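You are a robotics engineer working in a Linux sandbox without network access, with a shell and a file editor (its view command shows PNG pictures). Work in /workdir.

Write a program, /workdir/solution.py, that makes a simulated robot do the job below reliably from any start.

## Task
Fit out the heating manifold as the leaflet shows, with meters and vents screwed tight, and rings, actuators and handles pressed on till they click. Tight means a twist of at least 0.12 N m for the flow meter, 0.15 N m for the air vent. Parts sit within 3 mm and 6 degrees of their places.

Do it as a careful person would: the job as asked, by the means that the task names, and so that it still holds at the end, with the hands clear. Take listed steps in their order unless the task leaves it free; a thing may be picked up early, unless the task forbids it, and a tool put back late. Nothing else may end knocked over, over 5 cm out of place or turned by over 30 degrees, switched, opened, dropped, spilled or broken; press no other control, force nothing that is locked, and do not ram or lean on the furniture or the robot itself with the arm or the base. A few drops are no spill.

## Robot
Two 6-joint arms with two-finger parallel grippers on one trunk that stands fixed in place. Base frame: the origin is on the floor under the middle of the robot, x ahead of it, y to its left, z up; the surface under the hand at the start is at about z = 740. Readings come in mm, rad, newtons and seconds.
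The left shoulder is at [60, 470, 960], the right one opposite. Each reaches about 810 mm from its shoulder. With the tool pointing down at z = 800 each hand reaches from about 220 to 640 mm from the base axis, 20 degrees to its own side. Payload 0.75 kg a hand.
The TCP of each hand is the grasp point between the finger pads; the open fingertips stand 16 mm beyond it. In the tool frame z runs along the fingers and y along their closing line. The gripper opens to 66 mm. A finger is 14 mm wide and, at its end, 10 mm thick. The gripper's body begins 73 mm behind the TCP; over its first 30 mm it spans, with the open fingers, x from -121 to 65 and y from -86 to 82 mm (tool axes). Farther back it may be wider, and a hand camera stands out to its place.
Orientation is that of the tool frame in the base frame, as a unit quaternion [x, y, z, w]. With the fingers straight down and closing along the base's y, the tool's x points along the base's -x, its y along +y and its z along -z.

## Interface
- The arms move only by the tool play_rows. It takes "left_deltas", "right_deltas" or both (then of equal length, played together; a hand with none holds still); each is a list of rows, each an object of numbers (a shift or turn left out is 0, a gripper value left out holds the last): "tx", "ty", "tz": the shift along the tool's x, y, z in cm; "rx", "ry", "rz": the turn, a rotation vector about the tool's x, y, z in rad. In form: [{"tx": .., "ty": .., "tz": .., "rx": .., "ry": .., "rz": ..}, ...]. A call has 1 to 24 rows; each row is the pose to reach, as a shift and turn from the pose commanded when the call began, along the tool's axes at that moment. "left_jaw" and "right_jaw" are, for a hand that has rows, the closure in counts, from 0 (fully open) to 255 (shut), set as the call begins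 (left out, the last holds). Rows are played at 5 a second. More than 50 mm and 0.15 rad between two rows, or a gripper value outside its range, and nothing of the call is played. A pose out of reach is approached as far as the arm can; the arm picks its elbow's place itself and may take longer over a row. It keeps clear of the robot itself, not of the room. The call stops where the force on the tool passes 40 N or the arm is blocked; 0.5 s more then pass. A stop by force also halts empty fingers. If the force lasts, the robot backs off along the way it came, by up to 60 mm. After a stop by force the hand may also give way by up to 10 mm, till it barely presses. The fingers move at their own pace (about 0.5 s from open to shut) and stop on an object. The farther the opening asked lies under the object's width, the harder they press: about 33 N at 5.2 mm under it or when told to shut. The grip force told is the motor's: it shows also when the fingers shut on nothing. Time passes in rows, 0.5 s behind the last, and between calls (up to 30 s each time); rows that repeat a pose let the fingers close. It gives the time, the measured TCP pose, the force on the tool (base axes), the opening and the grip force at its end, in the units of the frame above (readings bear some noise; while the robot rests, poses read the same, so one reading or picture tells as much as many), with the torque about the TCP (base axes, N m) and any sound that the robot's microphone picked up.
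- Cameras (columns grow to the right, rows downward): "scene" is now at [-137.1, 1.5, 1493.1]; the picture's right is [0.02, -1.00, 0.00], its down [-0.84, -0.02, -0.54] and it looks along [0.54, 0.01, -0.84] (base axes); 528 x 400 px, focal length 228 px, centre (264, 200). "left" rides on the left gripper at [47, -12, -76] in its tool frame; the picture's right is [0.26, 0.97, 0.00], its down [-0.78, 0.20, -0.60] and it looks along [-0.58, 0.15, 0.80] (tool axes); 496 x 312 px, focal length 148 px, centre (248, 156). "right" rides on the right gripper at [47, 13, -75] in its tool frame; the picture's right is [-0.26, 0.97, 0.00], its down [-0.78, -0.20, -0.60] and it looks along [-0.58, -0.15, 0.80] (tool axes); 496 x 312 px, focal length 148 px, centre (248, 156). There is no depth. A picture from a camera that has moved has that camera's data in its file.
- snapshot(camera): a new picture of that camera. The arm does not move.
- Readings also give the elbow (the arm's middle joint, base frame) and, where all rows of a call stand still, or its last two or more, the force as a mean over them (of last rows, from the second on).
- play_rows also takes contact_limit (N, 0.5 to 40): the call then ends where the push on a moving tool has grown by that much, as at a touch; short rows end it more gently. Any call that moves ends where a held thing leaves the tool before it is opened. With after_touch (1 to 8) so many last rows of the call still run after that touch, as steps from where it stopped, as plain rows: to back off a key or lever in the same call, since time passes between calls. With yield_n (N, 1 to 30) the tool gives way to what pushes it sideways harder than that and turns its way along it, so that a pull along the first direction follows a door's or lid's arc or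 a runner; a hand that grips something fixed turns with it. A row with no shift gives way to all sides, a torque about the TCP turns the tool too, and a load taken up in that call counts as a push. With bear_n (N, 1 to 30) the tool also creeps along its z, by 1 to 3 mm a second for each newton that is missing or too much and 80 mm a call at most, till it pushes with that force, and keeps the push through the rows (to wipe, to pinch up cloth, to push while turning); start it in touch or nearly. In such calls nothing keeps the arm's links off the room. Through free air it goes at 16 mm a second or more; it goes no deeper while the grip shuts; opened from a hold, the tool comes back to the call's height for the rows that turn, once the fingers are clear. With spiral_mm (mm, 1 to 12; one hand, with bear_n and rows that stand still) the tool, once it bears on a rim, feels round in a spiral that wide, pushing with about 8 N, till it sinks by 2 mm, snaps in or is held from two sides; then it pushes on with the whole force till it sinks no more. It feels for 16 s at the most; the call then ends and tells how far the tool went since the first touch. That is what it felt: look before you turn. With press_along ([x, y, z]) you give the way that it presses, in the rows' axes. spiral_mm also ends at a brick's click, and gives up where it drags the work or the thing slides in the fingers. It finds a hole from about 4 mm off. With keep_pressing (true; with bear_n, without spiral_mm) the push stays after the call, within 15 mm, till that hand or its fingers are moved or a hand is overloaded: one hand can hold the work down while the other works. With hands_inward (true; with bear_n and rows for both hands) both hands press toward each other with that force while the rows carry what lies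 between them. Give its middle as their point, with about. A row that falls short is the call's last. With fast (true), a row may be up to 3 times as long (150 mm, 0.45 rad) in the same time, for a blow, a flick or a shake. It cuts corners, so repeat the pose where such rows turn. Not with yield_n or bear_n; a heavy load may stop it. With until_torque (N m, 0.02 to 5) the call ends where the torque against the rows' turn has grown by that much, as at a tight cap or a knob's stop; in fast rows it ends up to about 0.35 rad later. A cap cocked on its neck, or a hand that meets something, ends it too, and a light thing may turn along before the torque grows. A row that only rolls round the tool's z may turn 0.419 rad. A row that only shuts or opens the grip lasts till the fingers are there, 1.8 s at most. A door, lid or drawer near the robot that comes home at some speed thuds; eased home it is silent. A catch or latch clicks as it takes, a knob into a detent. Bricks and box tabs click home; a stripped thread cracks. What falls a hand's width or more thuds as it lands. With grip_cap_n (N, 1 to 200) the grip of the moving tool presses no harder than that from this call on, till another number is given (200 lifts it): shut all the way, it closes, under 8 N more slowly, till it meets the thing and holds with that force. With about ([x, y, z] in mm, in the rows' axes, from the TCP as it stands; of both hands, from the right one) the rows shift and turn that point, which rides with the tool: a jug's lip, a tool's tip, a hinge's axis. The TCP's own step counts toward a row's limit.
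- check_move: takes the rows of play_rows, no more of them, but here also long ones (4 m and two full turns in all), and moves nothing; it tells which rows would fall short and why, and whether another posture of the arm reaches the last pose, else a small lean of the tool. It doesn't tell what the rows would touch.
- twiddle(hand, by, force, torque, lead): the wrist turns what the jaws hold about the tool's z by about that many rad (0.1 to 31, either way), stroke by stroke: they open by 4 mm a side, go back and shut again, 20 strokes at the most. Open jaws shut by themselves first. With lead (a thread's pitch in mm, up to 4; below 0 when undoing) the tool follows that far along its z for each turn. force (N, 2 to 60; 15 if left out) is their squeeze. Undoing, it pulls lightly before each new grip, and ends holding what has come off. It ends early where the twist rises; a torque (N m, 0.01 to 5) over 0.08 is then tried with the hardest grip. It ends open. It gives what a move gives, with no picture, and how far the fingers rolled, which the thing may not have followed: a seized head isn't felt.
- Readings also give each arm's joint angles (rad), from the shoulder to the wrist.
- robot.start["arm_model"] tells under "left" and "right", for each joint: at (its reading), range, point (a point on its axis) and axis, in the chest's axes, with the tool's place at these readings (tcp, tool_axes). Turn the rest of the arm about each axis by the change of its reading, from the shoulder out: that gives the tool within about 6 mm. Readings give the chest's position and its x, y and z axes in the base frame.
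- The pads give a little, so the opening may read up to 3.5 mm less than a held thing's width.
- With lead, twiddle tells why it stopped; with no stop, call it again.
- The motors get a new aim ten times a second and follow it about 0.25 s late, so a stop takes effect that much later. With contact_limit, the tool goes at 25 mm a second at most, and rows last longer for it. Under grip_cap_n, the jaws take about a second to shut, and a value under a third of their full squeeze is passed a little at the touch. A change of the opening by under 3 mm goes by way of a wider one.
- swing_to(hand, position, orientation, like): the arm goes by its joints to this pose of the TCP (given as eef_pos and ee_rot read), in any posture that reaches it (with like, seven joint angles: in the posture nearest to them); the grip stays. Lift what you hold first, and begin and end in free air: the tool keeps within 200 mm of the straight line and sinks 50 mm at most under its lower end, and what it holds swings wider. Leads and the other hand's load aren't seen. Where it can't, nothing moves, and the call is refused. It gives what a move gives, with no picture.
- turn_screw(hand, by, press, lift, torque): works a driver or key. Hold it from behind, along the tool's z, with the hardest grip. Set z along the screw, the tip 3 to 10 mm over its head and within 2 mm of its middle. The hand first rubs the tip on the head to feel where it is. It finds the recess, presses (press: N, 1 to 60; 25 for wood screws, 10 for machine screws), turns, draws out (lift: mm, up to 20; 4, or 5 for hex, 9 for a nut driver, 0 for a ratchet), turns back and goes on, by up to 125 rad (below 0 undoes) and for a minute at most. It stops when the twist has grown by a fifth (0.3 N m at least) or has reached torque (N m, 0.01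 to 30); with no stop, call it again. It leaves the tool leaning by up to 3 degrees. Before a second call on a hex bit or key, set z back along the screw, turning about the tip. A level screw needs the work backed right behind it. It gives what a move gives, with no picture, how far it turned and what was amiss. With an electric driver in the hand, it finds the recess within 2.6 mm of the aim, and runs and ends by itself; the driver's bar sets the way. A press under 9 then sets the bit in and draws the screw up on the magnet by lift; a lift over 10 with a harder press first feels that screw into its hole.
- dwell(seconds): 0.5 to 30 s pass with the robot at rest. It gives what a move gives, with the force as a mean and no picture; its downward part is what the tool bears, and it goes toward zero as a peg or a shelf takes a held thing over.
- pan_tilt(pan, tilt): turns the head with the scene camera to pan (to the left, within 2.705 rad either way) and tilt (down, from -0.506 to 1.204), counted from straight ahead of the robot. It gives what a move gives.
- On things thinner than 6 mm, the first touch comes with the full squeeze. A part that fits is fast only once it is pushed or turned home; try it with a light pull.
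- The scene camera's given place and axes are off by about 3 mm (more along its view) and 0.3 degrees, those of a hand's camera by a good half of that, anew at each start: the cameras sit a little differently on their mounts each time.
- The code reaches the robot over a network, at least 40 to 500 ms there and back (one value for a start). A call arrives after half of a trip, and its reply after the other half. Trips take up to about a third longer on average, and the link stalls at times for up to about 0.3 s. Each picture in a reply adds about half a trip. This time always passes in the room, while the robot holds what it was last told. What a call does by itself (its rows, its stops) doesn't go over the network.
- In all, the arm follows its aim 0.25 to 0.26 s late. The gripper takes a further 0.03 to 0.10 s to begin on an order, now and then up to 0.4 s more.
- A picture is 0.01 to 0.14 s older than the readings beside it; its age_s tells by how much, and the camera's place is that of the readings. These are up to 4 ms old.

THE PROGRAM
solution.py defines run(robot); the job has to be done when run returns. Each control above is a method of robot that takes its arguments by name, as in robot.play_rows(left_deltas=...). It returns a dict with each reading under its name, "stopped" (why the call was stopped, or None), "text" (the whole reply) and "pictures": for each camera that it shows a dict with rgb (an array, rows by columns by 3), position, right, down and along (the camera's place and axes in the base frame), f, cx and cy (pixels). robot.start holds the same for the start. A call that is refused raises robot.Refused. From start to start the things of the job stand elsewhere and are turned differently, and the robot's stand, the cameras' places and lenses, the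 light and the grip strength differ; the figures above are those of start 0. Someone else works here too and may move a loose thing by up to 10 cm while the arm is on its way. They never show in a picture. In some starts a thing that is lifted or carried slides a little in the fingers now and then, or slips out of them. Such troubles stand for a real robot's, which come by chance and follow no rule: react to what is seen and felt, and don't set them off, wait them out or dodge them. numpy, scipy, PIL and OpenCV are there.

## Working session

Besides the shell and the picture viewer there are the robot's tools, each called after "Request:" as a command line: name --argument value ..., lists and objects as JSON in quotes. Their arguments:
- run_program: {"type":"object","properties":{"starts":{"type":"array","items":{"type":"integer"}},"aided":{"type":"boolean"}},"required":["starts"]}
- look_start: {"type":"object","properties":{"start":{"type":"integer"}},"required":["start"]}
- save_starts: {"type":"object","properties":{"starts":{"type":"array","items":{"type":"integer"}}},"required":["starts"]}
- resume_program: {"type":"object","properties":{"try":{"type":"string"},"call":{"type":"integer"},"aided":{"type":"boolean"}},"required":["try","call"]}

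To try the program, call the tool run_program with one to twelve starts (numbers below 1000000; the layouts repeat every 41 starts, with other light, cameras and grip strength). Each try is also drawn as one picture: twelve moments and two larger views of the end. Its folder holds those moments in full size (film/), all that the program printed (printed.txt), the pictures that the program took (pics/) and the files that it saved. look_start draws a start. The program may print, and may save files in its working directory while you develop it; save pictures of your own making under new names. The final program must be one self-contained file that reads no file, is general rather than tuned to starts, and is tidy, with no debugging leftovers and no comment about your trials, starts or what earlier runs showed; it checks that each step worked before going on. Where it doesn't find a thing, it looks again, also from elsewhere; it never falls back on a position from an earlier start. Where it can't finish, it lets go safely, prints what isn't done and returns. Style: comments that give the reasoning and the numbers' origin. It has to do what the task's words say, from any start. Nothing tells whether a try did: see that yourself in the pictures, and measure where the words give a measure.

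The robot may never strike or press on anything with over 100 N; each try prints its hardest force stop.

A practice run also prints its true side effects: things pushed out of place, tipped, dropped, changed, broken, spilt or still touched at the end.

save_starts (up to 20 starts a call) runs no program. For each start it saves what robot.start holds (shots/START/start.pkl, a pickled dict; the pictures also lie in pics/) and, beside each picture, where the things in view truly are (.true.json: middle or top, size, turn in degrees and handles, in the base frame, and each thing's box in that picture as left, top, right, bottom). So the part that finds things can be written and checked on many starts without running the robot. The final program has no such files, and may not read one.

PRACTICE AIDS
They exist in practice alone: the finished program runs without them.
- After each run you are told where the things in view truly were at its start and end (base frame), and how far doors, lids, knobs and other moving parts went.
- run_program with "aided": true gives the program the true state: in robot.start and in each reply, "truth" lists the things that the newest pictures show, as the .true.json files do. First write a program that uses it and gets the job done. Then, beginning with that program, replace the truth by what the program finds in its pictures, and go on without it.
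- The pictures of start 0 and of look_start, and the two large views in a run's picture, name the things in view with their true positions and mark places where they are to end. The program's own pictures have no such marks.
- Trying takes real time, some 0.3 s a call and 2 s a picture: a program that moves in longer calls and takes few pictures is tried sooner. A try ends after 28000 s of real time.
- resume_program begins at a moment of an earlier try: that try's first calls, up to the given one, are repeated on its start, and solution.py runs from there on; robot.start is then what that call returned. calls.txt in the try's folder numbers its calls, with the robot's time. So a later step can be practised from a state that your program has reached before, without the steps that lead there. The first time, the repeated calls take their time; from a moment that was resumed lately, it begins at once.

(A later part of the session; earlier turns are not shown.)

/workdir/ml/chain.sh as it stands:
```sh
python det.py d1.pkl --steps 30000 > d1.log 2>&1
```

```bash
cd /workdir; cat src/h_work.py
```

```text
from g_plan import *  # DEV

# ---------------------------------------------------------------- handling a part

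class Load:
    """A part between the fingers. They fix its y and keep its axis square to y; it may still slide and swivel."""

    def __init__(self, kind, held, width):
        self.kind, self.width = kind, width
        self.pose = self.gripped = held       # in the tool frame: as known now, and as expected from the grip
        self.spreads = np.array([0.9, 0.9, 0.03])

    def contains(self, points):
        x, y, z = np.abs(apply(inverse(self.pose), points).T[:2]).tolist() + [apply(inverse(self.pose), points)[:, 2]]
        return np.any([(np.less(x, s[0] + 3) & np.less(y, s[1] + 3) if self.kind.winged else np.hypot(x, y) < s[0] + 3)
                       & (z > s[-2] - 3) & (z < s[-1] + 3) for s in self.kind.stack], 0)

    def moved(self, change):
        """The gripped pose after a slide along the tool's x and z and a swivel about its y."""
        return pose(self.gripped[:3, 3] + [change[0], 0, change[1]], turn(change[2] * EY) @ self.gripped[:3, :3])

    def observe(self, eyes, view):
        """Corrects the pose by a picture; returns whether that showed the part."""
        guesses = [view.tool @ t for t in (self.pose, self.moved([0, 8, 0]), self.moved([0, 0, 0.4]), self.moved([0, 0, -0.4]))]
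        sightings = eyes.refine(view, [Sighting(self.kind.index, t[:3, 3], t[:3, 2], t[:3, 1]) for t in guesses], 3)
        s = sightings[0] if sightings[0].seen > 0.8 else max(sightings, key=lambda s: s.seen)
        if s.seen < 0.4:
            return False
        axes, expected = view.tool[:3, :3], view.tool @ self.gripped
        slides, swivel = axes[:, [0, 2]], np.cross(axes[:, 1], expected[:3, 2])
        axis = -s.axis if self.kind is RING and s.axis @ expected[:3, 2] < 0 else s.axis
        weight = np.zeros((3, 3))
        weight[:2, :2], weight[2, 2] = slides.T @ s.weight @ slides, swivel @ s.axis_weight @ swivel
        seen = np.append(np.linalg.solve(weight[:2, :2], slides.T @ s.weight @ (s.middle - expected[:3, 3])),
                         np.arctan2(axis @ swivel, axis @ expected[:3, 2]))
        if misfit(seen, np.linalg.inv(np.linalg.inv(weight) + np.diag(self.spreads ** 2))) > 20:
            self.spreads = np.array([5.0, 5.0, 0.25])      # it has slid, so the picture knows better
        self.pose = self.moved(np.linalg.solve(weight + np.diag(self.spreads ** -2), weight @ seen))
        return True


class Hands:
    """The steps that the job is made of. Each checks its outcome and raises Trouble if that is wrong."""

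    def __init__(self, robot):
        self.robot, self.scene = robot, Scene()
        self.arms = [Arm(robot, "left"), Arm(robot, "right")]
        self.planner = Planner(self.scene, self.arms)
        self.parked = set()

    # -------- getting there

    def way_up(self, arm, q, heights):
        """Joint readings from q upward, 10 mm apart, and the index of the first from which the hand may travel."""
        poses = shifted(arm.true(q), np.arange(10, 260, 10)[:, None] * EZ)
        ups = arm.joints(poses)
        straight = np.cumprod(arm.reaches(poses) & (ups[:, 2] > 0.4) & (np.abs(ups - np.vstack([q, ups[:-1]])) < 0.3).all(1))
        way = np.vstack([q, ups[straight > 0]])
        # Where the arm is too short to go on straight up, the shoulder lifts it as a whole.
        way = np.vstack([way, way[-1] - np.outer(0.016 * np.arange(1, 31), np.eye(6)[1])])
        free = heights.free_to_travel(arm.true(way), arm)
        return way, int(free.argmax()) if free.any() else len(way) - 1

    def travel(self, arm, goal, descend=True):
        """Goes up, over and (with descend) straight down to a pose; the other arm first makes way."""
        for other in self.arms:
            if other is not arm:
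                self.park(other)
        self.parked.discard(arm)
        self.go_over(arm, goal, descend)

    def go_over(self, arm, goal, descend):
        if not arm.reaches(goal):
            raise Trouble("a pose is out of reach")
        heights = Heights(self.scene.solids())
        (up, i), (down, j) = (self.way_up(arm, q, heights) for q in (arm.q, arm.joints(goal)))
        for extra in range(0, 30, 2):
            rise, fall = up[:i + extra + 1], down[:j + extra + 1]
            over = np.linspace(rise[-1], fall[-1], 40)
            if heights.free_to_travel(arm.true(over), arm).all():
                break
        else:
            raise Trouble("there is no free way")
        distances, rotations = apart(arm.true(over[:-1]), arm.true(over[1:]))
        over = np.linspace(over[0], over[-1], int(max(distances.max() / 32, rotations.max() / 0.1) * 39) + 2)
        # The top is held for a row, so that the lagging arm doesn't cut the corner on its way down.
        fall = fall if descend else fall[j:]
        stopped = arm.follow(np.vstack([rise[2::2], over, *([fall[-1], fall[:-1:2][::-1]] if len(fall) > 1 else [])]))
        if stopped:
            raise Trouble("the way was stopped: %s" % stopped)
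        self.feel_load(arm)

    def park(self, arm):
        """High up in front of its own shoulder, an arm is clear of the other one and of everything on the table."""
        if arm not in self.parked:
            self.go_over(arm, pointing_down([330, arm.shoulder[1] * 1.06, 1060]), True)
            self.parked.add(arm)

    def hover(self, arm, goal):
        """Goes to where the hand's camera has a good view of what lies at the goal, and takes a picture."""
        backed = [shifted(goal, -back * goal[:3, 2]) for back in (70, 45, 20, 0)]
        self.travel(arm, next((t for t in backed if arm.reaches(t)), goal), descend=False)
        return arm.look()

    def rise(self, arm, **options):
        """Goes straight up till the hand is free to travel."""
        way, top = self.way_up(arm, arm.q, Heights(self.scene.solids()))
        if top:
            return arm.follow(way[np.r_[1:top:2, top]], **options)

    # -------- taking and leaving

    def feel_load(self, arm):
        if arm.load and arm.opening < arm.load.width - 6 and arm.opening < 3:
            name, arm.load = arm.load.kind.name, None
            raise Trouble("the %s slipped out" % name)

    def best_tool(self, arm, heights, frames, held, width, rise=60 * EZ):
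        """Of the frames that a part may take, the one that suits the hand best, its cost, and the opening to work with."""
        tools = frames @ inverse(held)
        costs = rate([arm], heights, tools, width, rise)[0] + 0.1 * apart(tools, arm.tool)[1]
        best = costs.argmin()
        if np.isinf(costs[best]):
            raise Trouble("there is no room for the hand")
        return frames[best], costs[best], min(width + 2 * heights.PLAY[heights.room(tools[best:best + 1], width)[0] - 1], FULL_OPENING)

    def sight(self, thing, view):
        """Takes in a picture that has to show the thing."""
        before = thing.sightings[-1]
        self.scene.observe(view)
        if thing.sightings[-1] is before or thing not in self.scene.things:
            thing.belief -= 1
            self.scene.tidy()
            raise Trouble("the %s isn't where it was" % thing.kind.name)

    def pick(self, plan):
        arm, thing, kind = plan.arm, plan.thing, plan.thing.kind
        grasps = self.planner.grasps[kind]
        grasp, width = grasps.tools[plan.grasp], grasps.widths[plan.grasp]
        arm.aim_jaws(FULL_OPENING)
        view = self.hover(arm, plan.frame @ grasp)
        thing.doubt()
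        self.sight(thing, view)
        heights = Heights(self.scene.solids(without=thing))
        frame, _, opening = self.best_tool(arm, heights, frames_of(kind, thing.pose), inverse(grasp), width)
        # A second look from just over the part: it is sharper, and someone may have moved the part meanwhile.
        tips = finger_points(frame @ grasp, width)[:, 2].min()
        self.travel(arm, shifted(frame @ grasp, max(apply(frame, kind.points)[:, 2].max() + 8 - tips, 22) * EZ))
        self.sight(thing, arm.look())
        frames = frames_of(kind, thing.pose)
        frames = frames[apart(frames, frame)[1] < 0.45]
        if not len(frames):
            raise Trouble("the %s lies otherwise than it seemed" % kind.name)
        frame, _, opening = self.best_tool(arm, Heights(self.scene.solids(without=thing)), frames, inverse(grasp), width)
        goal = frame @ grasp
        arm.aim_jaws(opening)
        arm.settle(shifted(goal, (arm.tool[2, 3] - goal[2, 3]) * EZ), EZ, 1.0)
        if arm.opening > opening + 2:
            arm.stay()
        if arm.move(goal, 8) or arm.tool[2, 3] - goal[2, 3] > 4.5:
            raise Trouble("the fingers met something on their way to the %s" % kind.name)
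        arm.settle(goal, EZ, 1.0)
        arm.grip(0)
        # The pads give by up to 3.5 mm, and a hexagon is 3.5 mm narrower over its flats.
        if not -5.5 < arm.opening - width < 2.5:
            arm.grip(opening)
            raise Trouble("the fingers closed to %.0f mm on the %s, not to %.0f" % (arm.opening, kind.name, width))
        # Closing squares the part up with the pads; what remains of the hand's miss is a slide and a swivel.
        load, missed = Load(kind, inverse(grasp), width), inverse(arm.tool) @ frame
        slide, swivel = missed[:3, 3] - load.pose[:3, 3], rotvec(missed[:3, :3] @ load.pose[:3, :3].T)[1]
        load.pose = load.gripped = load.moved([slide[0], slide[2], swivel])
        load.spreads[2] = 0.02 if thing.axis[2] > 0.999 else 0.07
        arm.load = load
        self.scene.forget(thing)
        self.lift(arm)

    def lift(self, arm):
        """Takes the load up, first drawing it out from under the manifold if it lies there."""
        heights = Heights(self.scene.solids())
        points = apply(arm.tool @ arm.load.pose, arm.load.kind.points)
        shifts = [reach * heading(azimuth) for reach in range(0, 70, 10) for azimuth in np.arange(12) * 30 * DEG]
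        shift = next((s for s in shifts if heights.gap(points + s + 45 * EZ, 0) > 0
                      and rate([arm], heights, shifted(arm.tool, s + 15 * EZ)[None], arm.load.width, 45 * EZ) < np.inf), 0 * EZ)
        goals = [shifted(arm.tool, 15 * EZ), shifted(arm.tool, shift + 15 * EZ)] if shift.any() else [shifted(arm.tool, 24 * EZ)]
        stopped = any(arm.move(goal, 8) for goal in goals) or self.rise(arm)
        self.feel_load(arm)
        if stopped:
            raise Trouble("the lift was stopped: %s" % arm.reply["stopped"])

    def let_go(self, arm, opening):
        arm.restate_command()
        arm.grip(opening)
        arm.load = None

    def set_down(self, arm, rest):
        load, kind = arm.load, arm.load.kind
        frame = self.best_tool(arm, Heights(self.scene.solids()), frames_of(kind, rest), load.pose, load.width)[0]
        view = self.hover(arm, frame @ inverse(load.pose))
        self.scene.observe(view)
        load.observe(self.scene.eyes, view)
        heights = Heights(self.scene.solids())
        if heights.gap(apply(rest, kind.points), 2) < -2:
            raise Trouble("the place for the %s is taken" % kind.name)
        frame, _, opening = self.best_tool(arm, heights, frames_of(kind, rest), load.pose, load.width)
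        goal = frame @ inverse(load.pose)
        self.travel(arm, shifted(goal, 14 * EZ))
        # The soft arm turns 1.5 mm too many into a touch of 2 N or so.
        arm.move(shifted(goal, -1.5 * EZ), 4)
        self.feel_load(arm)
        self.let_go(arm, opening + 4)
        self.scene.expect(kind, rest)
        self.rise(arm)

    # -------- fitting

    def aim(self, arm, view):
        """Finds the manifold and the load anew in a picture taken over the manifold."""
        self.scene.observe(view, search=False)
        if self.scene.manifold_marks_seen < 2:
            raise Trouble("the manifold isn't where it was")
        if arm.load:
            arm.load.observe(self.scene.eyes, view)

    def fit(self, arm, seat):
        scene, load, mouth = self.scene, arm.load, seat.entry + seat.guide

        def choose():
            frame, _, opening = self.best_tool(arm, Heights(scene.solids(bare=seat)), frames_of(seat.kind, scene.seat_pose(seat)),
                                               load.pose, load.width, self.planner.rise_from(seat))
            return inverse(scene.manifold.pose) @ frame, opening

        def goal(out):
            """The tool pose at which the part is this far out of its place."""
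            return shifted(scene.manifold.pose @ local, out * axis) @ inverse(load.pose)

        def remaining():
            return (arm.tool @ load.pose - scene.seat_pose(seat))[:3, 3] @ axis

        axis = scene.seat_pose(seat)[:3, 2]
        local, opening = choose()
        scene.manifold.doubt(1.5)
        self.travel(arm, goal(mouth + 18), descend=False)
        self.aim(arm, arm.look())
        local, opening = choose()
        self.travel(arm, goal(mouth + 12))
        self.aim(arm, arm.look())
        axis = scene.seat_pose(seat)[:3, 2]
        arm.move(goal(mouth + 5), 4)
        arm.settle(goal(mouth + 5), axis)
        arm.clicked = False
        # 6 mm too far on a rim are under 10 N on the soft arm, so the way in is tried in such stages.
        for out in sorted({max(out, seat.thread) for out in (mouth - 6, seat.entry - 6, 0)}, reverse=True):
            arm.move(goal(out), 6 if out > seat.entry - 7 and remaining() < mouth else 3)
            self.feel_load(arm)
            if remaining() > out + 3:
                break
        push = dict(press_along=(-axis @ arm.tool[:3, :3]).tolist())
        if remaining() > seat.thread + 2.5 and not arm.clicked:
            arm.stay(2, bear_n=12, spiral_mm=4.5, **push)
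        for force in (14, 20, 26) if seat.clicks else ():
            if not arm.clicked and remaining() < 6:
                arm.stay(6, bear_n=force, **push)
        self.feel_load(arm)
        if not (arm.clicked if seat.clicks else remaining() < seat.thread + 3):
            short = remaining()
            arm.move(goal(mouth + 10), 6)
            load.spreads = np.maximum(load.spreads, [2.0, 2.0, 0.08])
            raise Trouble("the %s stuck %.0f mm short" % (seat.name, short))
        self.let_go(arm, opening)
        seat.filled, seat.done = True, not seat.thread
        self.rise(arm)

    def stands(self, seat, view):
        """How far out along its axis a seat's part is seen, or None if it isn't seen there."""
        t = self.scene.seat_pose(seat)
        s = self.scene.eyes.refine(view, [Sighting(seat.kind.index, t[:3, 3], t[:3, 2], t[:3, 1])], 3)[0]
        axis, miss = t[:3, 2], s.middle - t[:3, 3]
        out = axis @ s.weight @ miss / misfit(axis, s.weight)
        tilt = angle(s.axis, axis)
        if s.seen > 0.5 and misfit(miss - out * axis, loosened(s.weight, 1.0)) < 16 and (tilt < 0.35 or seat.kind is RING):
            return out
        return None

    def stroke_range(self, heights, arm, tool, width):
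        """The joints for the start of the longest clockwise roll that has room, and that roll's length."""
        q = np.tile(arm.joints(tool), (109, 1))
        q[:, 5] = arm.sign * np.linspace(-2.7, 2.7, 109)
        room = heights.room(arm.true(q), width)
        for least in (3, 2, 1):
            # For each roll, how many more follow it without a break.
            runs = np.array([np.cumprod(room[i:i + 55] >= least).sum() for i in range(len(q))])
            if runs.max() > (30 if least > 1 else 8):
                break
        else:
            raise Trouble("there is no room to turn")
        return q[runs.argmax()], 0.05 * (runs.max() - 1)

    def tighten(self, seat):
        """Screws a part down by strokes of the wrist, with the fingers straight over its top."""
        scene, kind = self.scene, seat.kind
        width, hold = (14.0, 58) if kind is METER else (30.4, 57)

        def grip_pose():
            return pointing_down(scene.seat_pose(seat)[:3, 3] + (hold - kind.length / 2 + seat.thread / 2) * EZ)

        arm = min(self.arms, key=lambda arm: norm(arm.shoulder - grip_pose()[:3, 3]))
        q, stroke = self.stroke_range(Heights(scene.solids(bare=seat)), arm, grip_pose(), width)
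        arm.aim_jaws(FULL_OPENING)
        scene.manifold.doubt(1.5)
        self.travel(arm, arm.true(q), descend=False)
        view = arm.look()
        self.aim(arm, view)
        if self.stands(seat, view) is None:
            raise Trouble("the %s isn't seen in its port" % seat.name)
        goal = pose(grip_pose()[:3, 3], arm.true(q)[:3, :3])
        arm.grip(width + 8)
        arm.move(shifted(goal, 34 * EZ))
        arm.settle(shifted(goal, 34 * EZ), EZ, 1.0)
        arm.move(goal, 8)
        arm.settle(goal, EZ)
        # The wrist's own friction shows in the torque; the readings while the part is loose tell how much.
        turned, loose, snug = 0.0, [0.06], []

        def tight():
            return bool(snug) and max(snug[-1] / 2.2, np.mean(snug[-3:]) / 1.4 * (len(snug) > 3)) > seat.torque

        while not tight() and turned < 5 * 2 * np.pi and len(snug) < 25:
            arm.grip(0)
            if abs(arm.opening - width) > 4:
                arm.grip(width + 8)
                raise Trouble("the fingers missed the %s" % seat.name)
            done = 0.0
            while not tight() and done < stroke - 0.05:
                # The thread has three turns; then the twist rises by about 1.2 N m a rad, so that bit goes in short steps.
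                if snug:
                    went = arm.roll(min(0.12, stroke - done), 0.13)
                else:
                    went = arm.roll(stroke - done, 0.3 if turned + stroke < 17 else 0.12, until_torque=seat.torque)
                done += max(went, 0.05)
                twist = arm.moment[2] - np.median(loose)
                if arm.reply["stopped"] or twist > 0.6 * seat.torque:
                    snug.append(max(twist, 0))
                elif len(snug) < 3 or max(twist, *snug[-2:]) < 0.6 * seat.torque:
                    loose, snug = loose + [arm.moment[2]], []
                else:
                    snug.append(twist)
                note("twist", round(turned + done, 2), round(arm.moment[2], 3), arm.reply["stopped"], arm.reply[arm.side + "_finger_force"], arm.robot.yaw(kind, arm))  # DEV
            turned += done
            self.let_go(arm, width + 8)
            if not tight():
                arm.roll((q[5] - arm.q[5]) * arm.sign, 0.4)
        self.rise(arm)
        if not tight():
            raise Trouble("the %s doesn't get tight" % seat.name)
        seat.done = True
```

```bash
cd /workdir/ml; cat chain.sh; cat det.py; ls; cp f1.pkl F.pkl
```

```text
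python det.py d1.pkl --steps 30000 > d1.log 2>&1
"""the net that proposes things; weights tied under quarter turns"""
from common import *
NC,NO=17,9; SPEC=((4,32,32,2,9),(2,64,64,4,9),(1,96,192,1,1),(1,NC*NO,0,0,1))
CW=np.array([1.2,1,1.5,.8,1.2,1.3,1.3,1.3,1.2,.45,.9,1.1,1.1,.5,.15,.2,.6])
def crop(r,rgb,rng,n,aug=True):
    rows=r['rows']; cam=r['camera']; eye=cam[:3,3]; d=rows[:,1:4]-eye; rg=norm(d); d=d/rg[:,None]; k=rows[:,0].astype(int); vis=rows[:,10]
    w=CW[k]*(vis>.4)*(rg<480)*np.where(rg<125,.15,1)*np.where((rows[:,11]==1)&(k<9),1.5,1)*np.where(rows[:,11]>1.5,rows[:,11],1)
    if rng.random()<.2 or w.sum()==0:
        z=unit(np.r_[(rng.uniform([0,0],[496,312])-[247.5,155.5])/r['f'],1])@cam[:3,:3].T; dist=np.clip((eye[2]-rng.uniform(750,820))/max(-z[2],.45),90,480); jit=0
    else:
        i=rng.choice(len(w),p=w/w.sum()); z=d[i]; dist=rg[i]*np.exp(rng.uniform(-.36,.3)+(rng.uniform(0,.22) if 8<k[i]<14 else 0)); jit=n*.25
    x=unit(np.cross(z,rng.normal(size=3))); y=np.cross(z,x); z=unit(z+(x*rng.uniform(-1,1)+y*rng.uniform(-1,1))*jit/dist); x=unit(x-z*(x@z)); axes=np.c_[x,np.cross(z,x)*rng.choice([-1,1]),z]
    x=colour(chart_image(rgb,cam,r['f'],axes,dist,n),rng,aug)
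    l=d@axes; p=l[:,:2]/np.maximum(1+l[:,2:],1e-3); px=2*dist*p+(n-1)/2; sc=dist*(1+(p*p).sum(1))/rg; m=n//8
    T=np.zeros((m,m,NC),F32); W=np.ones((m,m,NC),F32); regs=[]; cx=np.arange(m)*8+3.5; b=eye+z*dist-r['board']
    if not(-520<b[1]<330): W[...,16]=0
    if b[1]>420: W[...,15]=0
    if r.get('partial'): W*=.1
    use=np.flatnonzero((np.abs(px-(n-1)/2)<n/2+12).all(1)&(vis>.06)&(sc>.4)&(sc<2.3)); pos=[]
    for i in use:
        dx,dy=px[i,0]-cx,px[i,1]-cx; dd=np.hypot(dx[None],dy[:,None]); edge=n/2-np.abs(px[i]-(n-1)/2).max(); good=vis[i]>.4 and .62<sc[i]<1.75 and rg[i]<520 and edge>3
        W[...,k[i]][dd<(11 if good else 16)]=0
        if good: pos.append((i,dx,dy,dd,edge))
    for i,dx,dy,dd,edge in pos:
        T[...,k[i]][dd<6.5]=1; W[...,k[i]][dd<6.5]=1; iy,ix=np.nonzero(dd<10.5); t=np.full((len(ix),NO),np.nan,F32); t[:,1]=dx[ix]/8; t[:,2]=dy[iy]/8; t[:,3]=np.log(sc[i])*5
        def local(a): a=a@axes; return a-(l[i]+EZ)*(a@(l[i]+EZ))/(1+l[i,2])+2*EZ*(a@l[i])
        if rows[i,4]==rows[i,4]: t[:,4:7]=local(rows[i,4:7])
        if rows[i,7]==rows[i,7]:
            a=local(rows[i,7:10])
            if k[i]==1: t[:,4:7]=a*-np.sign(a[2])
            else: t[:,7:]=a[0]**2-a[1]**2,2*a[0]*a[1]
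        ww=np.where(dd[iy,ix]<6.5,1,.35); regs.append((iy,ix,k[i],t,ww/ww.sum()*(.3 if k[i] in(14,15) else 1)*np.clip(edge/24,.2,1)*min(vis[i]+.2,1),rows[i,11]!=F32(1.001)))
    return x,T,W,regs
LW=np.array([0,1.2,1.2,.7,2.5,2.5,2.5,1.6,1.6],F32)
def loss(out,batch,S):
    shape=out.shape; out=out.reshape(*shape[:3],NC,NO); g=np.zeros_like(out); T=np.stack([b[1] for b in batch]); W=np.stack([b[2] for b in batch]); p=1/(1+np.exp(-np.clip(out[...,0],-25,25))); e=p-T
    g[...,0]=W*e*np.where(T>0,1.,np.abs(e)*.9+.1)*1.5; S['heat']+=float((W*e*e).sum()); S['n']+=len(batch); S['fp']+=float(((p>.3)*(W>0)*(T==0)).sum())
    R=[(np.full(len(r[0]),j),r[0],r[1],np.full(len(r[0]),r[2]),r[3],r[4],np.full(len(r[0]),r[5]),np.full(len(r[0]),p[j,r[0],r[1],r[2]].max())) for j,b in enumerate(batch) for r in b[3] if len(r[0])]
    if R:
        j,iy,ix,k,t,w,real,top=(np.concatenate(c) for c in zip(*R)); o=out[j,iy,ix,k]; e=np.nan_to_num(o-t); err=np.hypot(e[:,1],e[:,2])*8; gr=np.zeros_like(e)
        for sl,delta in((slice(1,3),.06),(slice(3,4),.06),(slice(4,7),.04),(slice(7,9),.05)): gr[:,sl]=e[:,sl]/np.sqrt((e[:,sl]**2).sum(1,keepdims=True)+delta**2)
        np.add.at(g,(j,iy,ix,k),gr*LW*w[:,None].astype(F32))
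        for tag,m in(('R',real&(k<9)),('S',~real),('M',(k>8)&(k<14))):
            S[tag+'w']+=w[m].sum(); S[tag+'miss']+=(w*(top<.3))[m].sum()*100; S[tag+'off']+=(w*err)[m].sum(); S[tag+'sc']+=(w*np.abs(e[:,3])*20)[m].sum(); S[tag+'ax']+=(w*norm(e[:,4:7])*57)[m].sum()
    return g.reshape(shape)
def stream(R,pw,rng,n,per):
    buf=[]
    while True:
        for i in rng.choice(len(R),512,p=pw):
            rgb=load(R[i]); buf+=[crop(R[i],rgb,rng,n) for _ in range(per)]
            while len(buf)>(200 if n==96 else 30): j=rng.integers(len(buf)); buf[j],buf[-1]=buf[-1],buf[j]; yield buf.pop()
def fmt(S): return 'heat %.3f fp %.3f '%(S['heat']/S['n'],S['fp']/S['n'])+' '.join('|%s %.1f%% %.2f %.1f %.1f'%(t,*(S[t+k]/max(S[t+'w'],1e-9) for k in('miss','off','sc','ax'))) for t in 'RSM')
def sides(P):
    c=3; out=[]
    for l in P: out.append(int(round(np.sqrt(len(l[0])/c)))); c=l[-1].shape[1] if len(l)==3 else l[0].shape[1]
    return out
def quarter(w,f,first,k):
    """the weights (f*f*cin, cout) for the copy turned by k quarters"""
    w=np.rot90(w.reshape(f,f,-1,w.shape[-1]),k); return (w if first else np.roll(w,k*w.shape[2]//4,2)).reshape(-1,w.shape[-1])
def make_tie(P):
    fs=sides(P); n=len(P)
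    def tie(i,j,g):
        if i==n-1: return g
        q=g.shape[1]//4
        if j==1: return np.tile(g.reshape(len(g),4,q).mean(1),4)
        f=fs[i] if j==0 else 1; b=sum(quarter(g[:,k*q:(k+1)*q],f,i==0,-k) for k in range(4))*F32(.25)
        return np.hstack([quarter(b,f,i==0,k) for k in range(4)])
    return tie
if __name__=='__main__':
    A=args(batch=12,every=1000); R,Rv=sets(A.val); pw=np.array([A.runw if r['at'][0][0]=='R' else 1. for r in R]); pw/=pw.sum(); rng=np.random.default_rng(0); val=[]
    for r in [Rv[i] for i in rng.integers(len(Rv),size=500)]: c=crop(r,load(r),rng,96,False); val.append((np.round((c[0]+1.8)*255/4).astype('u1'),*c[1:]))
    if A.init: P0=pickle.load(open(A.init,'rb')); tie=make_tie(P0)
    else:
        P0=net.init(SPEC,1,rng); tie=make_tie(P0); P0=[[tie(i,j,p)*F32(2) for j,p in enumerate(l)] for i,l in enumerate(P0)]; P0[-1][1][0,::NO]=-5
    def make_step(rng):
        small,big=stream(R,pw,rng,96,5),stream(R,pw,rng,160,2)
        def one(P,G,S):
            for src,cnt in [(small,4)]*(A.batch//6)+[(big,1)]*(A.batch//12):
                b=[next(src) for _ in range(cnt)]; keep=[]; c=np.ones((cnt,1),F32); out=net.forward(P,np.stack([c[0] for c in b]),c,keep); net.backward(P,keep,c,loss(out,b,S),G)
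        return one
    def report(P,S):
        Sv=defaultdict(float)
        for j in range(0,len(val),4): loss(net.forward(P,colour(np.stack([c[0] for c in val[j:j+4]]),0,False),np.ones((4,1),F32)),val[j:j+4],Sv)
        return fmt(S)+'  VAL '+fmt(Sv)
    print(len(R),'pictures'); fit(A,P0,make_step,report,tie)
D.pkl
F.pkl
chain.sh
common.py
det.py
diag.py
f1.log
f1.pkl
fine.py
g1.log
g2.log
gen.py
masks.pkl
net.py
prof.py
render.py
set
show.py
t1.log
train_old.py
w1.pkl
```

```bash
cd /workdir/ml; setsid nohup python det.py d1.pkl --steps 30000 > d1.log 2>&1 < /dev/null & 
cd /workdir; for s in 104 108 125 120; do echo == $s; grep -v twist runs/025_start$s/log.txt | cut -c1-150 | awk '{k=$0; sub(/^[^ ]+ +[^ ]+ +/,"",k)} {print}' | head -60 | tail -45; done
```

```text
== 104
[74 p32 t156 c13] calibration: 3319 pairs agree, to 0.38 mm
[74 p32 t156 c18] board [455.56  95.53   0.  ] manifold [ 456.38 -341.48    4.71] edge 257.5 parts [3, 3, 3, 3, 2, 2, 1, 1, 2] weak [] corner [([668.0
[74 p32 t156 c19] flow meter on the red bar at 50: right arm takes the flow meter at [490. -86. 776.]
[89 p35 t203 c20]    aim marks 5 [ 456.37 -341.6   269.98] w 13.5 slid [0.4 0.6] 1.1 true-est [-4.5 -0.5  0.2] tilt 0 1
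[91 p36 t205 c20]    aim marks 5 [ 456.3  -341.54  269.96] w 13.5 slid [0.4 0.6] 1.3 true-est [-4.6 -0.3 -0.8] tilt 1 0
[95 p36 t213 c20]    release w 13.5 slid [0.4 0.6] 1.3 true-est [-4.9  0.1  0.2] tilt 0 0
[138 p37 t306 c20] DONE flow meter on the red bar at 50 [-6.4 -2.4  0. ] 0
[138 p37 t306 c21] flow meter on the red bar at 0: right arm takes the flow meter at [313. 116. 776.]
[157 p40 t342 c21]    aim marks 3 [ 455.52 -342.53  269.47] w 13.9 slid [0.6 1. ] 2.0 true-est [-4.7 -0.1 -0.5] tilt 0 2
[159 p41 t346 c21]    aim marks 7 [ 455.51 -342.74  269.29] w 13.9 slid [-0.8  4.8] 10.1 true-est [-7.5 -1.2  3.3] tilt 2 8
[168 p41 t365 c21]    release w 13.9 slid [-0.8  4.8] 10.1 true-est [-8.5 -1.2  5.1] tilt 0 5
[214 p42 t466 c22] DONE flow meter on the red bar at 0 [-5.3 -2.6  0. ] 0
[214 p42 t466 c22] flow meter on the red bar at -50: right arm takes the flow meter at [509.  57. 790.]
[230 p45 t498 c22]    aim marks 9 [ 454.68 -344.17  268.79] w 13.7 slid [0.2 0.6] 1.1 true-est [-5.2 -0.3 -0. ] tilt 0 1
[232 p46 t500 c23]    aim marks 8 [ 454.7  -344.36  268.65] w 13.7 slid [0.2 0.7] 1.0 true-est [-4.9 -0.8 -0. ] tilt 1 0
[239 p46 t512 c23]    release w 13.7 slid [0.2 0.7] 1.0 true-est [-5.2 -0.8  0. ] tilt 0 0
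[281 p47 t606 c23] DONE flow meter on the red bar at -50 [-4.9 -0.9  0. ] 0
[281 p47 t606 c24] lock ring on the red bar at 50: left arm takes the lock ring at [327. 289. 746.]
[300 p50 t649 c25]    release w 27.9 slid [-0.1 -0.7] 1.4 true-est [-3.9  0.2 -0.4] tilt 2 0
[302 p50 t654 c26] lock ring on the red bar at 50: right arm takes the lock ring at [368.  10. 760.]
[325 p53 t701 c27]    aim marks 5 [ 454.37 -344.09  268.47] w 28.9 slid [ 1.2 -0.2] 0.9 true-est [-4.3  0.8 -0.9] tilt 0 1
[327 p54 t704 c27]    aim marks 4 [ 454.35 -344.25  268.44] w 28.9 slid [ 1.2 -0.2] 1.0 true-est [-4.5 -0.  -0.9] tilt 1 0
[337 p54 t723 c27]    release w 28.8 slid [ 1.2 -0.2] 1.0 true-est [-5.7  0.5 -0.6] tilt 1 0
[340 p54 t727 c27] DONE lock ring on the red bar at 50 [-5.  -0.5  0. ] 0
[340 p54 t727 c28] lock ring on the red bar at 0: left arm takes the lock ring at [630. 187. 747.]
[356 p56 t762 c29] there is no room for the hand
[356 p56 t762 c29] there is no room for the hand
[356 p56 t762 c29] there is no room for the hand
[356 p56 t762 c29] there is no room for the hand
[356 p56 t762 c29] there is no room for the hand
[356 p56 t762 c29] there is no room for the hand
[356 p56 t762 c29] there is no room for the hand
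[356 p56 t762 c29] there is no room for the hand
[356 p56 t762 c29] there is no room for the hand
[356 p56 t762 c29] there is no room for the hand
[356 p56 t762 c29] there is no room for the hand
[356 p56 t762 c29] there is no room for the hand
[356 p56 t762 c30] there is no room for the hand
[356 p56 t762 c30] there is no room for the hand
[356 p56 t762 c30] there is no room for the hand
[358 p56 t772 c30] END real 517 s; not done: ['lock ring on the red bar at 0', 'lock ring on the red bar at -50']
== 108
[75 p32 t148 c13] calibration: 3148 pairs agree, to 0.45 mm
[75 p32 t148 c18] board [449.39 144.46  -0.  ] manifold [ 448.66 -292.78    4.71] edge 251.5 parts [3, 3, 3, 3, 2, 2, 1, 1, 2] weak [(15, [520.0, 498.
[75 p32 t148 c22] flow meter on the red bar at 50: right arm takes the flow meter at [375. 106. 790.]
[95 p35 t203 c23]    aim marks 5 [ 448.11 -293.05  269.83] w 13.6 slid [-0.2  0.3] 1.0 true-est [3.6 0.4 0.5] tilt 1 1
[97 p36 t206 c23]    aim marks 5 [ 447.93 -292.93  269.79] w 13.6 slid [-0.   0.5] 1.7 true-est [ 4.  -0.1 -0.2] tilt 1 1
[102 p36 t214 c23]    release w 13.6 slid [-0.   0.5] 1.7 true-est [ 3.9 -0.3  0.7] tilt 0 0
[148 p37 t303 c23] DONE flow meter on the red bar at 50 [4.  0.8 0. ] 0
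[148 p37 t303 c26] flow meter on the red bar at 0: left arm takes the flow meter at [322. 237. 790.]
[166 p40 t342 c27]    release w 13.7 slid [-0.1 -0.2] 0.1 true-est [ 2.7  1.6 -0.6] tilt 0 0
[168 p40 t345 c29] flow meter on the red bar at 0: right arm takes the flow meter at [344.   2. 790.]
[183 p43 t379 c29]    aim marks 4 [ 448.43 -293.89  269.82] w 13.5 slid [0.6 0.8] 1.1 true-est [4.2 0.6 1.1] tilt 0 1
[185 p44 t381 c30]    aim marks 5 [ 448.51 -293.75  269.85] w 13.5 slid [0.6 0.8] 1.5 true-est [3.1 1.3 0.5] tilt 1 1
[193 p44 t394 c30]    release w 13.5 slid [0.6 0.8] 1.5 true-est [3.5 0.4 1. ] tilt 0 0
[241 p45 t489 c30] DONE flow meter on the red bar at 0 [3.6 0.9 0. ] 0
[241 p45 t489 c31] flow meter on the red bar at -50: left arm takes the flow meter at [624. 302. 776.]
[261 p48 t531 c32]    release w 13.9 slid [0.8 0.5] 0.3 true-est [ 2.9  0.8 -0.6] tilt 1 1
[263 p48 t534 c32] flow meter on the red bar at -50: right arm takes the flow meter at [416.   6. 790.]
[280 p51 t568 c33]    aim marks 4 [ 448.64 -293.91  269.75] w 13.9 slid [-1.1  6.5] 8.4 true-est [ 1.6 -2.5  6.2] tilt 0 8
[282 p52 t572 c33]    aim marks 6 [ 448.7  -293.95  269.74] w 13.9 slid [-2.2  7.9] 13.0 true-est [-1.5 -1.6  6.6] tilt 8 5
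[287 p52 t580 c33]    release w 13.9 slid [-2.2  7.9] 13.0 true-est [-1.6 -1.9  6.4] tilt 13 0
[330 p53 t662 c33] DONE flow meter on the red bar at -50 [3.3 1.4 0. ] 0
[330 p53 t662 c35] lock ring on the red bar at 50: left arm takes the lock ring at [605. 246. 747.]
[350 p55 t701 c35] there is no room for the hand
[350 p55 t701 c35] there is no room for the hand
[350 p55 t701 c35] there is no room for the hand
[350 p55 t701 c35] there is no room for the hand
[350 p55 t701 c35] there is no room for the hand
[350 p55 t701 c35] there is no room for the hand
[350 p55 t701 c36] there is no room for the hand
[350 p55 t701 c36] there is no room for the hand
[350 p55 t701 c36] there is no room for the hand
[350 p55 t701 c36] there is no room for the hand
[350 p55 t701 c36] there is no room for the hand
[350 p55 t701 c36] there is no room for the hand
[350 p55 t701 c36] there is no room for the hand
[350 p55 t701 c36] there is no room for the hand
[350 p55 t701 c36] there is no room for the hand
[351 p55 t707 c36] END real 491 s; not done: ['lock ring on the red bar at 50', 'lock ring on the red bar at 0']
== 125
[74 p32 t148 c13] calibration: 3232 pairs agree, to 0.39 mm
[74 p32 t148 c19] board [447.66 145.29   0.01] manifold [ 450.14 -292.41    4.72] edge 250.0 parts [3, 3, 3, 3, 2, 2, 1, 1, 2] weak [] corner [([612.0
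[74 p32 t148 c22] flow meter on the red bar at 50: right arm takes the flow meter at [570. -63. 776.]
[89 p35 t200 c23]    aim marks 2 [ 450.36 -292.79  270.3 ] w 13.5 slid [ 0.2 -0.3] 0.0 true-est [0.9 0.3 0.2] tilt 0 0
[91 p36 t202 c23]    aim marks 2 [ 450.41 -292.87  270.29] w 13.5 slid [ 0.3 -0.3] 0.1 true-est [ 1.1 -0.3  0.1] tilt 0 0
[94 p36 t208 c23]    release w 13.5 slid [ 0.3 -0.3] 0.1 true-est [1.3 0.  0.3] tilt 1 0
[141 p37 t297 c23] DONE flow meter on the red bar at 50 [1.3 0.7 0. ] 0
[141 p37 t297 c26] flow meter on the red bar at 0: left arm takes the flow meter at [555. 305. 790.]
[165 p40 t346 c27]    release w 13.9 slid [-0.2 -0. ] 0.5 true-est [2.7 0.8 0.2] tilt 0 0
[167 p40 t349 c29] flow meter on the red bar at 0: right arm takes the flow meter at [400.  34. 790.]
[187 p43 t390 c29]    aim marks 6 [ 450.02 -292.44  270.32] w 14.0 slid [-0.8  4.3] 18.0 true-est [-0.5 -0.7  3.8] tilt 0 18
[189 p44 t394 c30]    aim marks 6 [ 450.07 -292.69  270.45] w 14.0 slid [-2.3  6. ] 8.5 true-est [-3.   1.7  3.7] tilt 18 9
[197 p44 t407 c30]    release w 14.0 slid [-2.3  6. ] 8.5 true-est [-2.3  1.3  4.3] tilt 8 0
[247 p45 t507 c30] DONE flow meter on the red bar at 0 [1.7 0.6 0. ] 0
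[247 p45 t507 c32] flow meter on the red bar at -50: left arm takes the flow meter at [457. 240. 790.]
[270 p48 t553 c32]    release w 14.0 slid [1.  0.6] 0.8 true-est [2.8 0.4 1.3] tilt 1 1
[272 p48 t556 c33] flow meter on the red bar at -50: right arm takes the flow meter at [396.  30. 790.]
[289 p51 t590 c33]    aim marks 7 [ 450.17 -292.5   270.3 ] w 14.0 slid [-1.1  5. ] 17.9 true-est [-0.8 -1.   5. ] tilt 0 18
[291 p52 t595 c34]    aim marks 8 [ 450.18 -292.82  270.32] w 14.0 slid [-2.2  5.7] 9.5 true-est [-2.5  1.6  3.6] tilt 18 8
[295 p52 t601 c34]    release w 14.0 slid [-2.2  5.7] 9.5 true-est [-2.4  1.7  4.9] tilt 10 0
[340 p53 t695 c34] DONE flow meter on the red bar at -50 [ 2.8 -0.4  0. ] 0
[340 p53 t695 c35] lock ring on the red bar at 50: right arm takes the lock ring at [339. 183. 761.]
[360 p56 t734 c36]    aim marks 5 [ 450.85 -293.67  270.15] w 28.2 slid [-0.5 -0.6] 0.0 true-est [1.4 0.2 0.4] tilt 0 0
[362 p57 t736 c36]    aim marks 5 [ 450.93 -293.55  270.24] w 28.2 slid [-0.4 -0.6] 0.2 true-est [ 1.6  0.7 -0.2] tilt 0 0
[372 p57 t754 c36]    release w 28.1 slid [-0.4 -0.6] 0.2 true-est [ 0.8 -0.2  0.2] tilt 0 1
[375 p57 t758 c36] DONE lock ring on the red bar at 50 [0.9 0.4 0. ] 0
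[375 p57 t758 c37] lock ring on the red bar at 0: left arm takes the lock ring at [567. 218. 761.]
[390 p59 t789 c38] there is no room for the hand
[390 p59 t789 c38] there is no room for the hand
[390 p59 t789 c38] there is no room for the hand
[390 p59 t789 c38] there is no room for the hand
[390 p59 t789 c38] there is no room for the hand
[390 p59 t789 c38] there is no room for the hand
[390 p59 t789 c38] there is no room for the hand
[390 p59 t789 c38] there is no room for the hand
[390 p59 t789 c38] there is no room for the hand
[390 p59 t789 c38] there is no room for the hand
[390 p59 t789 c38] there is no room for the hand
[390 p59 t789 c38] there is no room for the hand
[390 p59 t789 c39] there is no room for the hand
[390 p59 t789 c39] there is no room for the hand
[390 p59 t789 c39] there is no room for the hand
[391 p59 t795 c39] END real 523 s; not done: ['lock ring on the red bar at 0', 'lock ring on the red bar at -50']
== 120
[249 p48 t434 c26]    aim marks 6 [ 506.56 -337.88  270.23] w 13.9 slid [0.2 0.8] 1.2 true-est [-4.9 -5.4  0.2] tilt 0 1
[251 p49 t436 c27]    aim marks 6 [ 506.55 -337.82  270.24] w 13.9 slid [0.1 0.6] 0.9 true-est [-5.  -5.7 -0.2] tilt 1 0
[257 p49 t444 c27]    release w 13.9 slid [0.1 0.6] 0.9 true-est [-5.2 -5.3  0.3] tilt 0 0
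[304 p50 t523 c27] DONE flow meter on the red bar at -50 [-4.3 -5.2  0. ] 0
[304 p50 t523 c28] lock ring on the red bar at 50: right arm takes the lock ring at [452.  77. 761.]
[326 p53 t558 c29]    aim marks 6 [ 506.27 -337.99  270.22] w 28.7 slid [-0.3  0.2] 1.5 true-est [-5.  -5.3 -0.9] tilt 0 1
[328 p54 t560 c29]    aim marks 4 [ 506.38 -337.92  270.17] w 28.7 slid [-0.4  0.2] 1.7 true-est [-5.7 -5.2 -1. ] tilt 2 0
[337 p54 t574 c29]    release w 28.7 slid [-0.4  0.2] 1.7 true-est [-6.3 -5.2  0.3] tilt 1 1
[340 p54 t577 c29] DONE lock ring on the red bar at 50 [-5.5 -5.2  0. ] 0
[340 p54 t577 c30] lock ring on the red bar at 0: right arm takes the lock ring at [398. 122. 760.]
[358 p57 t607 c30]    aim marks 3 [ 506.4  -338.35  270.24] w 28.2 slid [ 0.1 -0. ] 0.1 true-est [-4.8 -4.6 -1. ] tilt 0 0
[360 p58 t609 c30]    aim marks 4 [ 506.39 -338.28  270.2 ] w 28.2 slid [-0.1  0.1] 0.3 true-est [-4.1 -4.8 -0.2] tilt 0 0
[368 p58 t622 c30]    release w 28.2 slid [-0.1  0.1] 0.3 true-est [-4.5 -5.  -0.1] tilt 0 1
[371 p58 t625 c30] DONE lock ring on the red bar at 0 [-4.4 -4.9  0. ] 0
[371 p58 t625 c31] lock ring on the red bar at -50: left arm takes the lock ring at [342. 272. 746.]
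[388 p61 t658 c32]    release w 28.9 slid [-0.2 -0.8] 1.3 true-est [-1.5 -3.  -0.5] tilt 1 0
[390 p61 t661 c32] lock ring on the red bar at -50: right arm takes the lock ring at [420.  -2. 760.]
[409 p64 t694 c32]    aim marks 5 [ 506.62 -337.98  270.26] w 28.2 slid [-0.2 -0.3] 1.8 true-est [-3.7 -4.9 -1.1] tilt 0 2
[411 p65 t696 c32]    aim marks 4 [ 506.47 -338.1   270.22] w 28.2 slid [-0.2 -0.3] 1.7 true-est [-3.6 -4.8 -0.9] tilt 2 0
[421 p65 t711 c33]    release w 28.3 slid [-0.2 -0.3] 1.7 true-est [-4.4 -4.8 -0.2] tilt 1 1
[424 p65 t715 c33] DONE lock ring on the red bar at -50 [-4.3 -5.1  0. ] 0
[424 p65 t715 c34] valve insert on the blue bar at 50: left arm takes the valve insert at [607. 315. 755.]
[443 p68 t748 c34]    release w 21.7 slid [-0.7  0.5] 1.0 true-est [-2.1 -2.3  0.4] tilt 1 0
[445 p68 t751 c36] valve insert on the blue bar at 50: right arm takes the valve insert at [404. -34. 770.]
[465 p71 t787 c36]    aim marks 3 [ 506.49 -338.05  270.17] w 21.8 slid [-0.7  0.7] 0.1 true-est [-6.3 -5.6 -0. ] tilt 1 0
[467 p72 t789 c36]    aim marks 3 [ 506.38 -337.97  270.22] w 21.8 slid [-0.9  0.6] 0.2 true-est [-6.6 -5.7 -0.3] tilt 1 0
[474 p72 t812 c36] the valve insert on the blue bar at 50 stuck 3 mm short
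[476 p73 t813 c36]    aim marks 3 [ 506.3  -337.85  270.29] w 21.8 slid [-2.6  3.6] 2.0 true-est [-8.7 -7.8  4.4] tilt 10 3
[478 p74 t815 c37]    aim marks 3 [ 506.18 -337.81  270.3 ] w 21.8 slid [-2.7  3.9] 2.6 true-est [-8.6 -7.8  3.6] tilt 7 1
[487 p74 t835 c37]    release w 21.8 slid [-2.7  3.9] 2.6 true-est [-8.5 -8.3  5. ] tilt 12 1
[490 p74 t838 c37] DONE valve insert on the blue bar at 50 [-4.4 -4.   0. ] 0
[490 p74 t838 c38] valve insert on the blue bar at 0: left arm takes the valve insert at [351. 220. 755.]
[509 p77 t874 c38]    release w 21.5 slid [-0.8  0.3] 1.3 true-est [-1.3 -2.3  0.6] tilt 1 0
[511 p77 t878 c39] valve insert on the blue bar at 0: right arm takes the valve insert at [404. -34. 770.]
[529 p80 t910 c39]    aim marks 3 [ 506.74 -338.    270.13] w 21.4 slid [-1.1  0.2] 0.3 true-est [-5.1 -5.2 -0.1] tilt 0 0
[531 p81 t912 c40]    aim marks 3 [ 506.72 -338.06  270.13] w 21.4 slid [-1.2  0.1] 0.1 true-est [-5.1 -4.3 -1.2] tilt 0 0
[539 p81 t923 c40]    release w 21.4 slid [-1.2  0.1] 0.1 true-est [-5.7 -5.2 -1.1] tilt 0 0
[541 p81 t926 c40] DONE valve insert on the blue bar at 0 [-5.7 -4.8  0. ] 0
[541 p81 t926 c40] valve insert on the blue bar at -50: left arm takes the valve insert at [566.  24. 769.]
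[565 p84 t963 c41]    release w 21.9 slid [-1.9  0. ] 0.7 true-est [-2.3 -2.8 -0.2] tilt 0 0
[567 p84 t966 c41] valve insert on the blue bar at -50: right arm takes the valve insert at [404. -34. 770.]
[583 p86 t994 c41] there is no room for the hand
[583 p86 t994 c41] there is no room for the hand
[587 p87 t1000 c42]    release w 21.4 slid [-0.9  0.6] 0.5 true-est [-1.8 -4.1  0.8] tilt 0 0
[589 p87 t1003 c42] valve insert on the blue bar at -50: right arm takes the valve insert at [404. -34. 770.]
```

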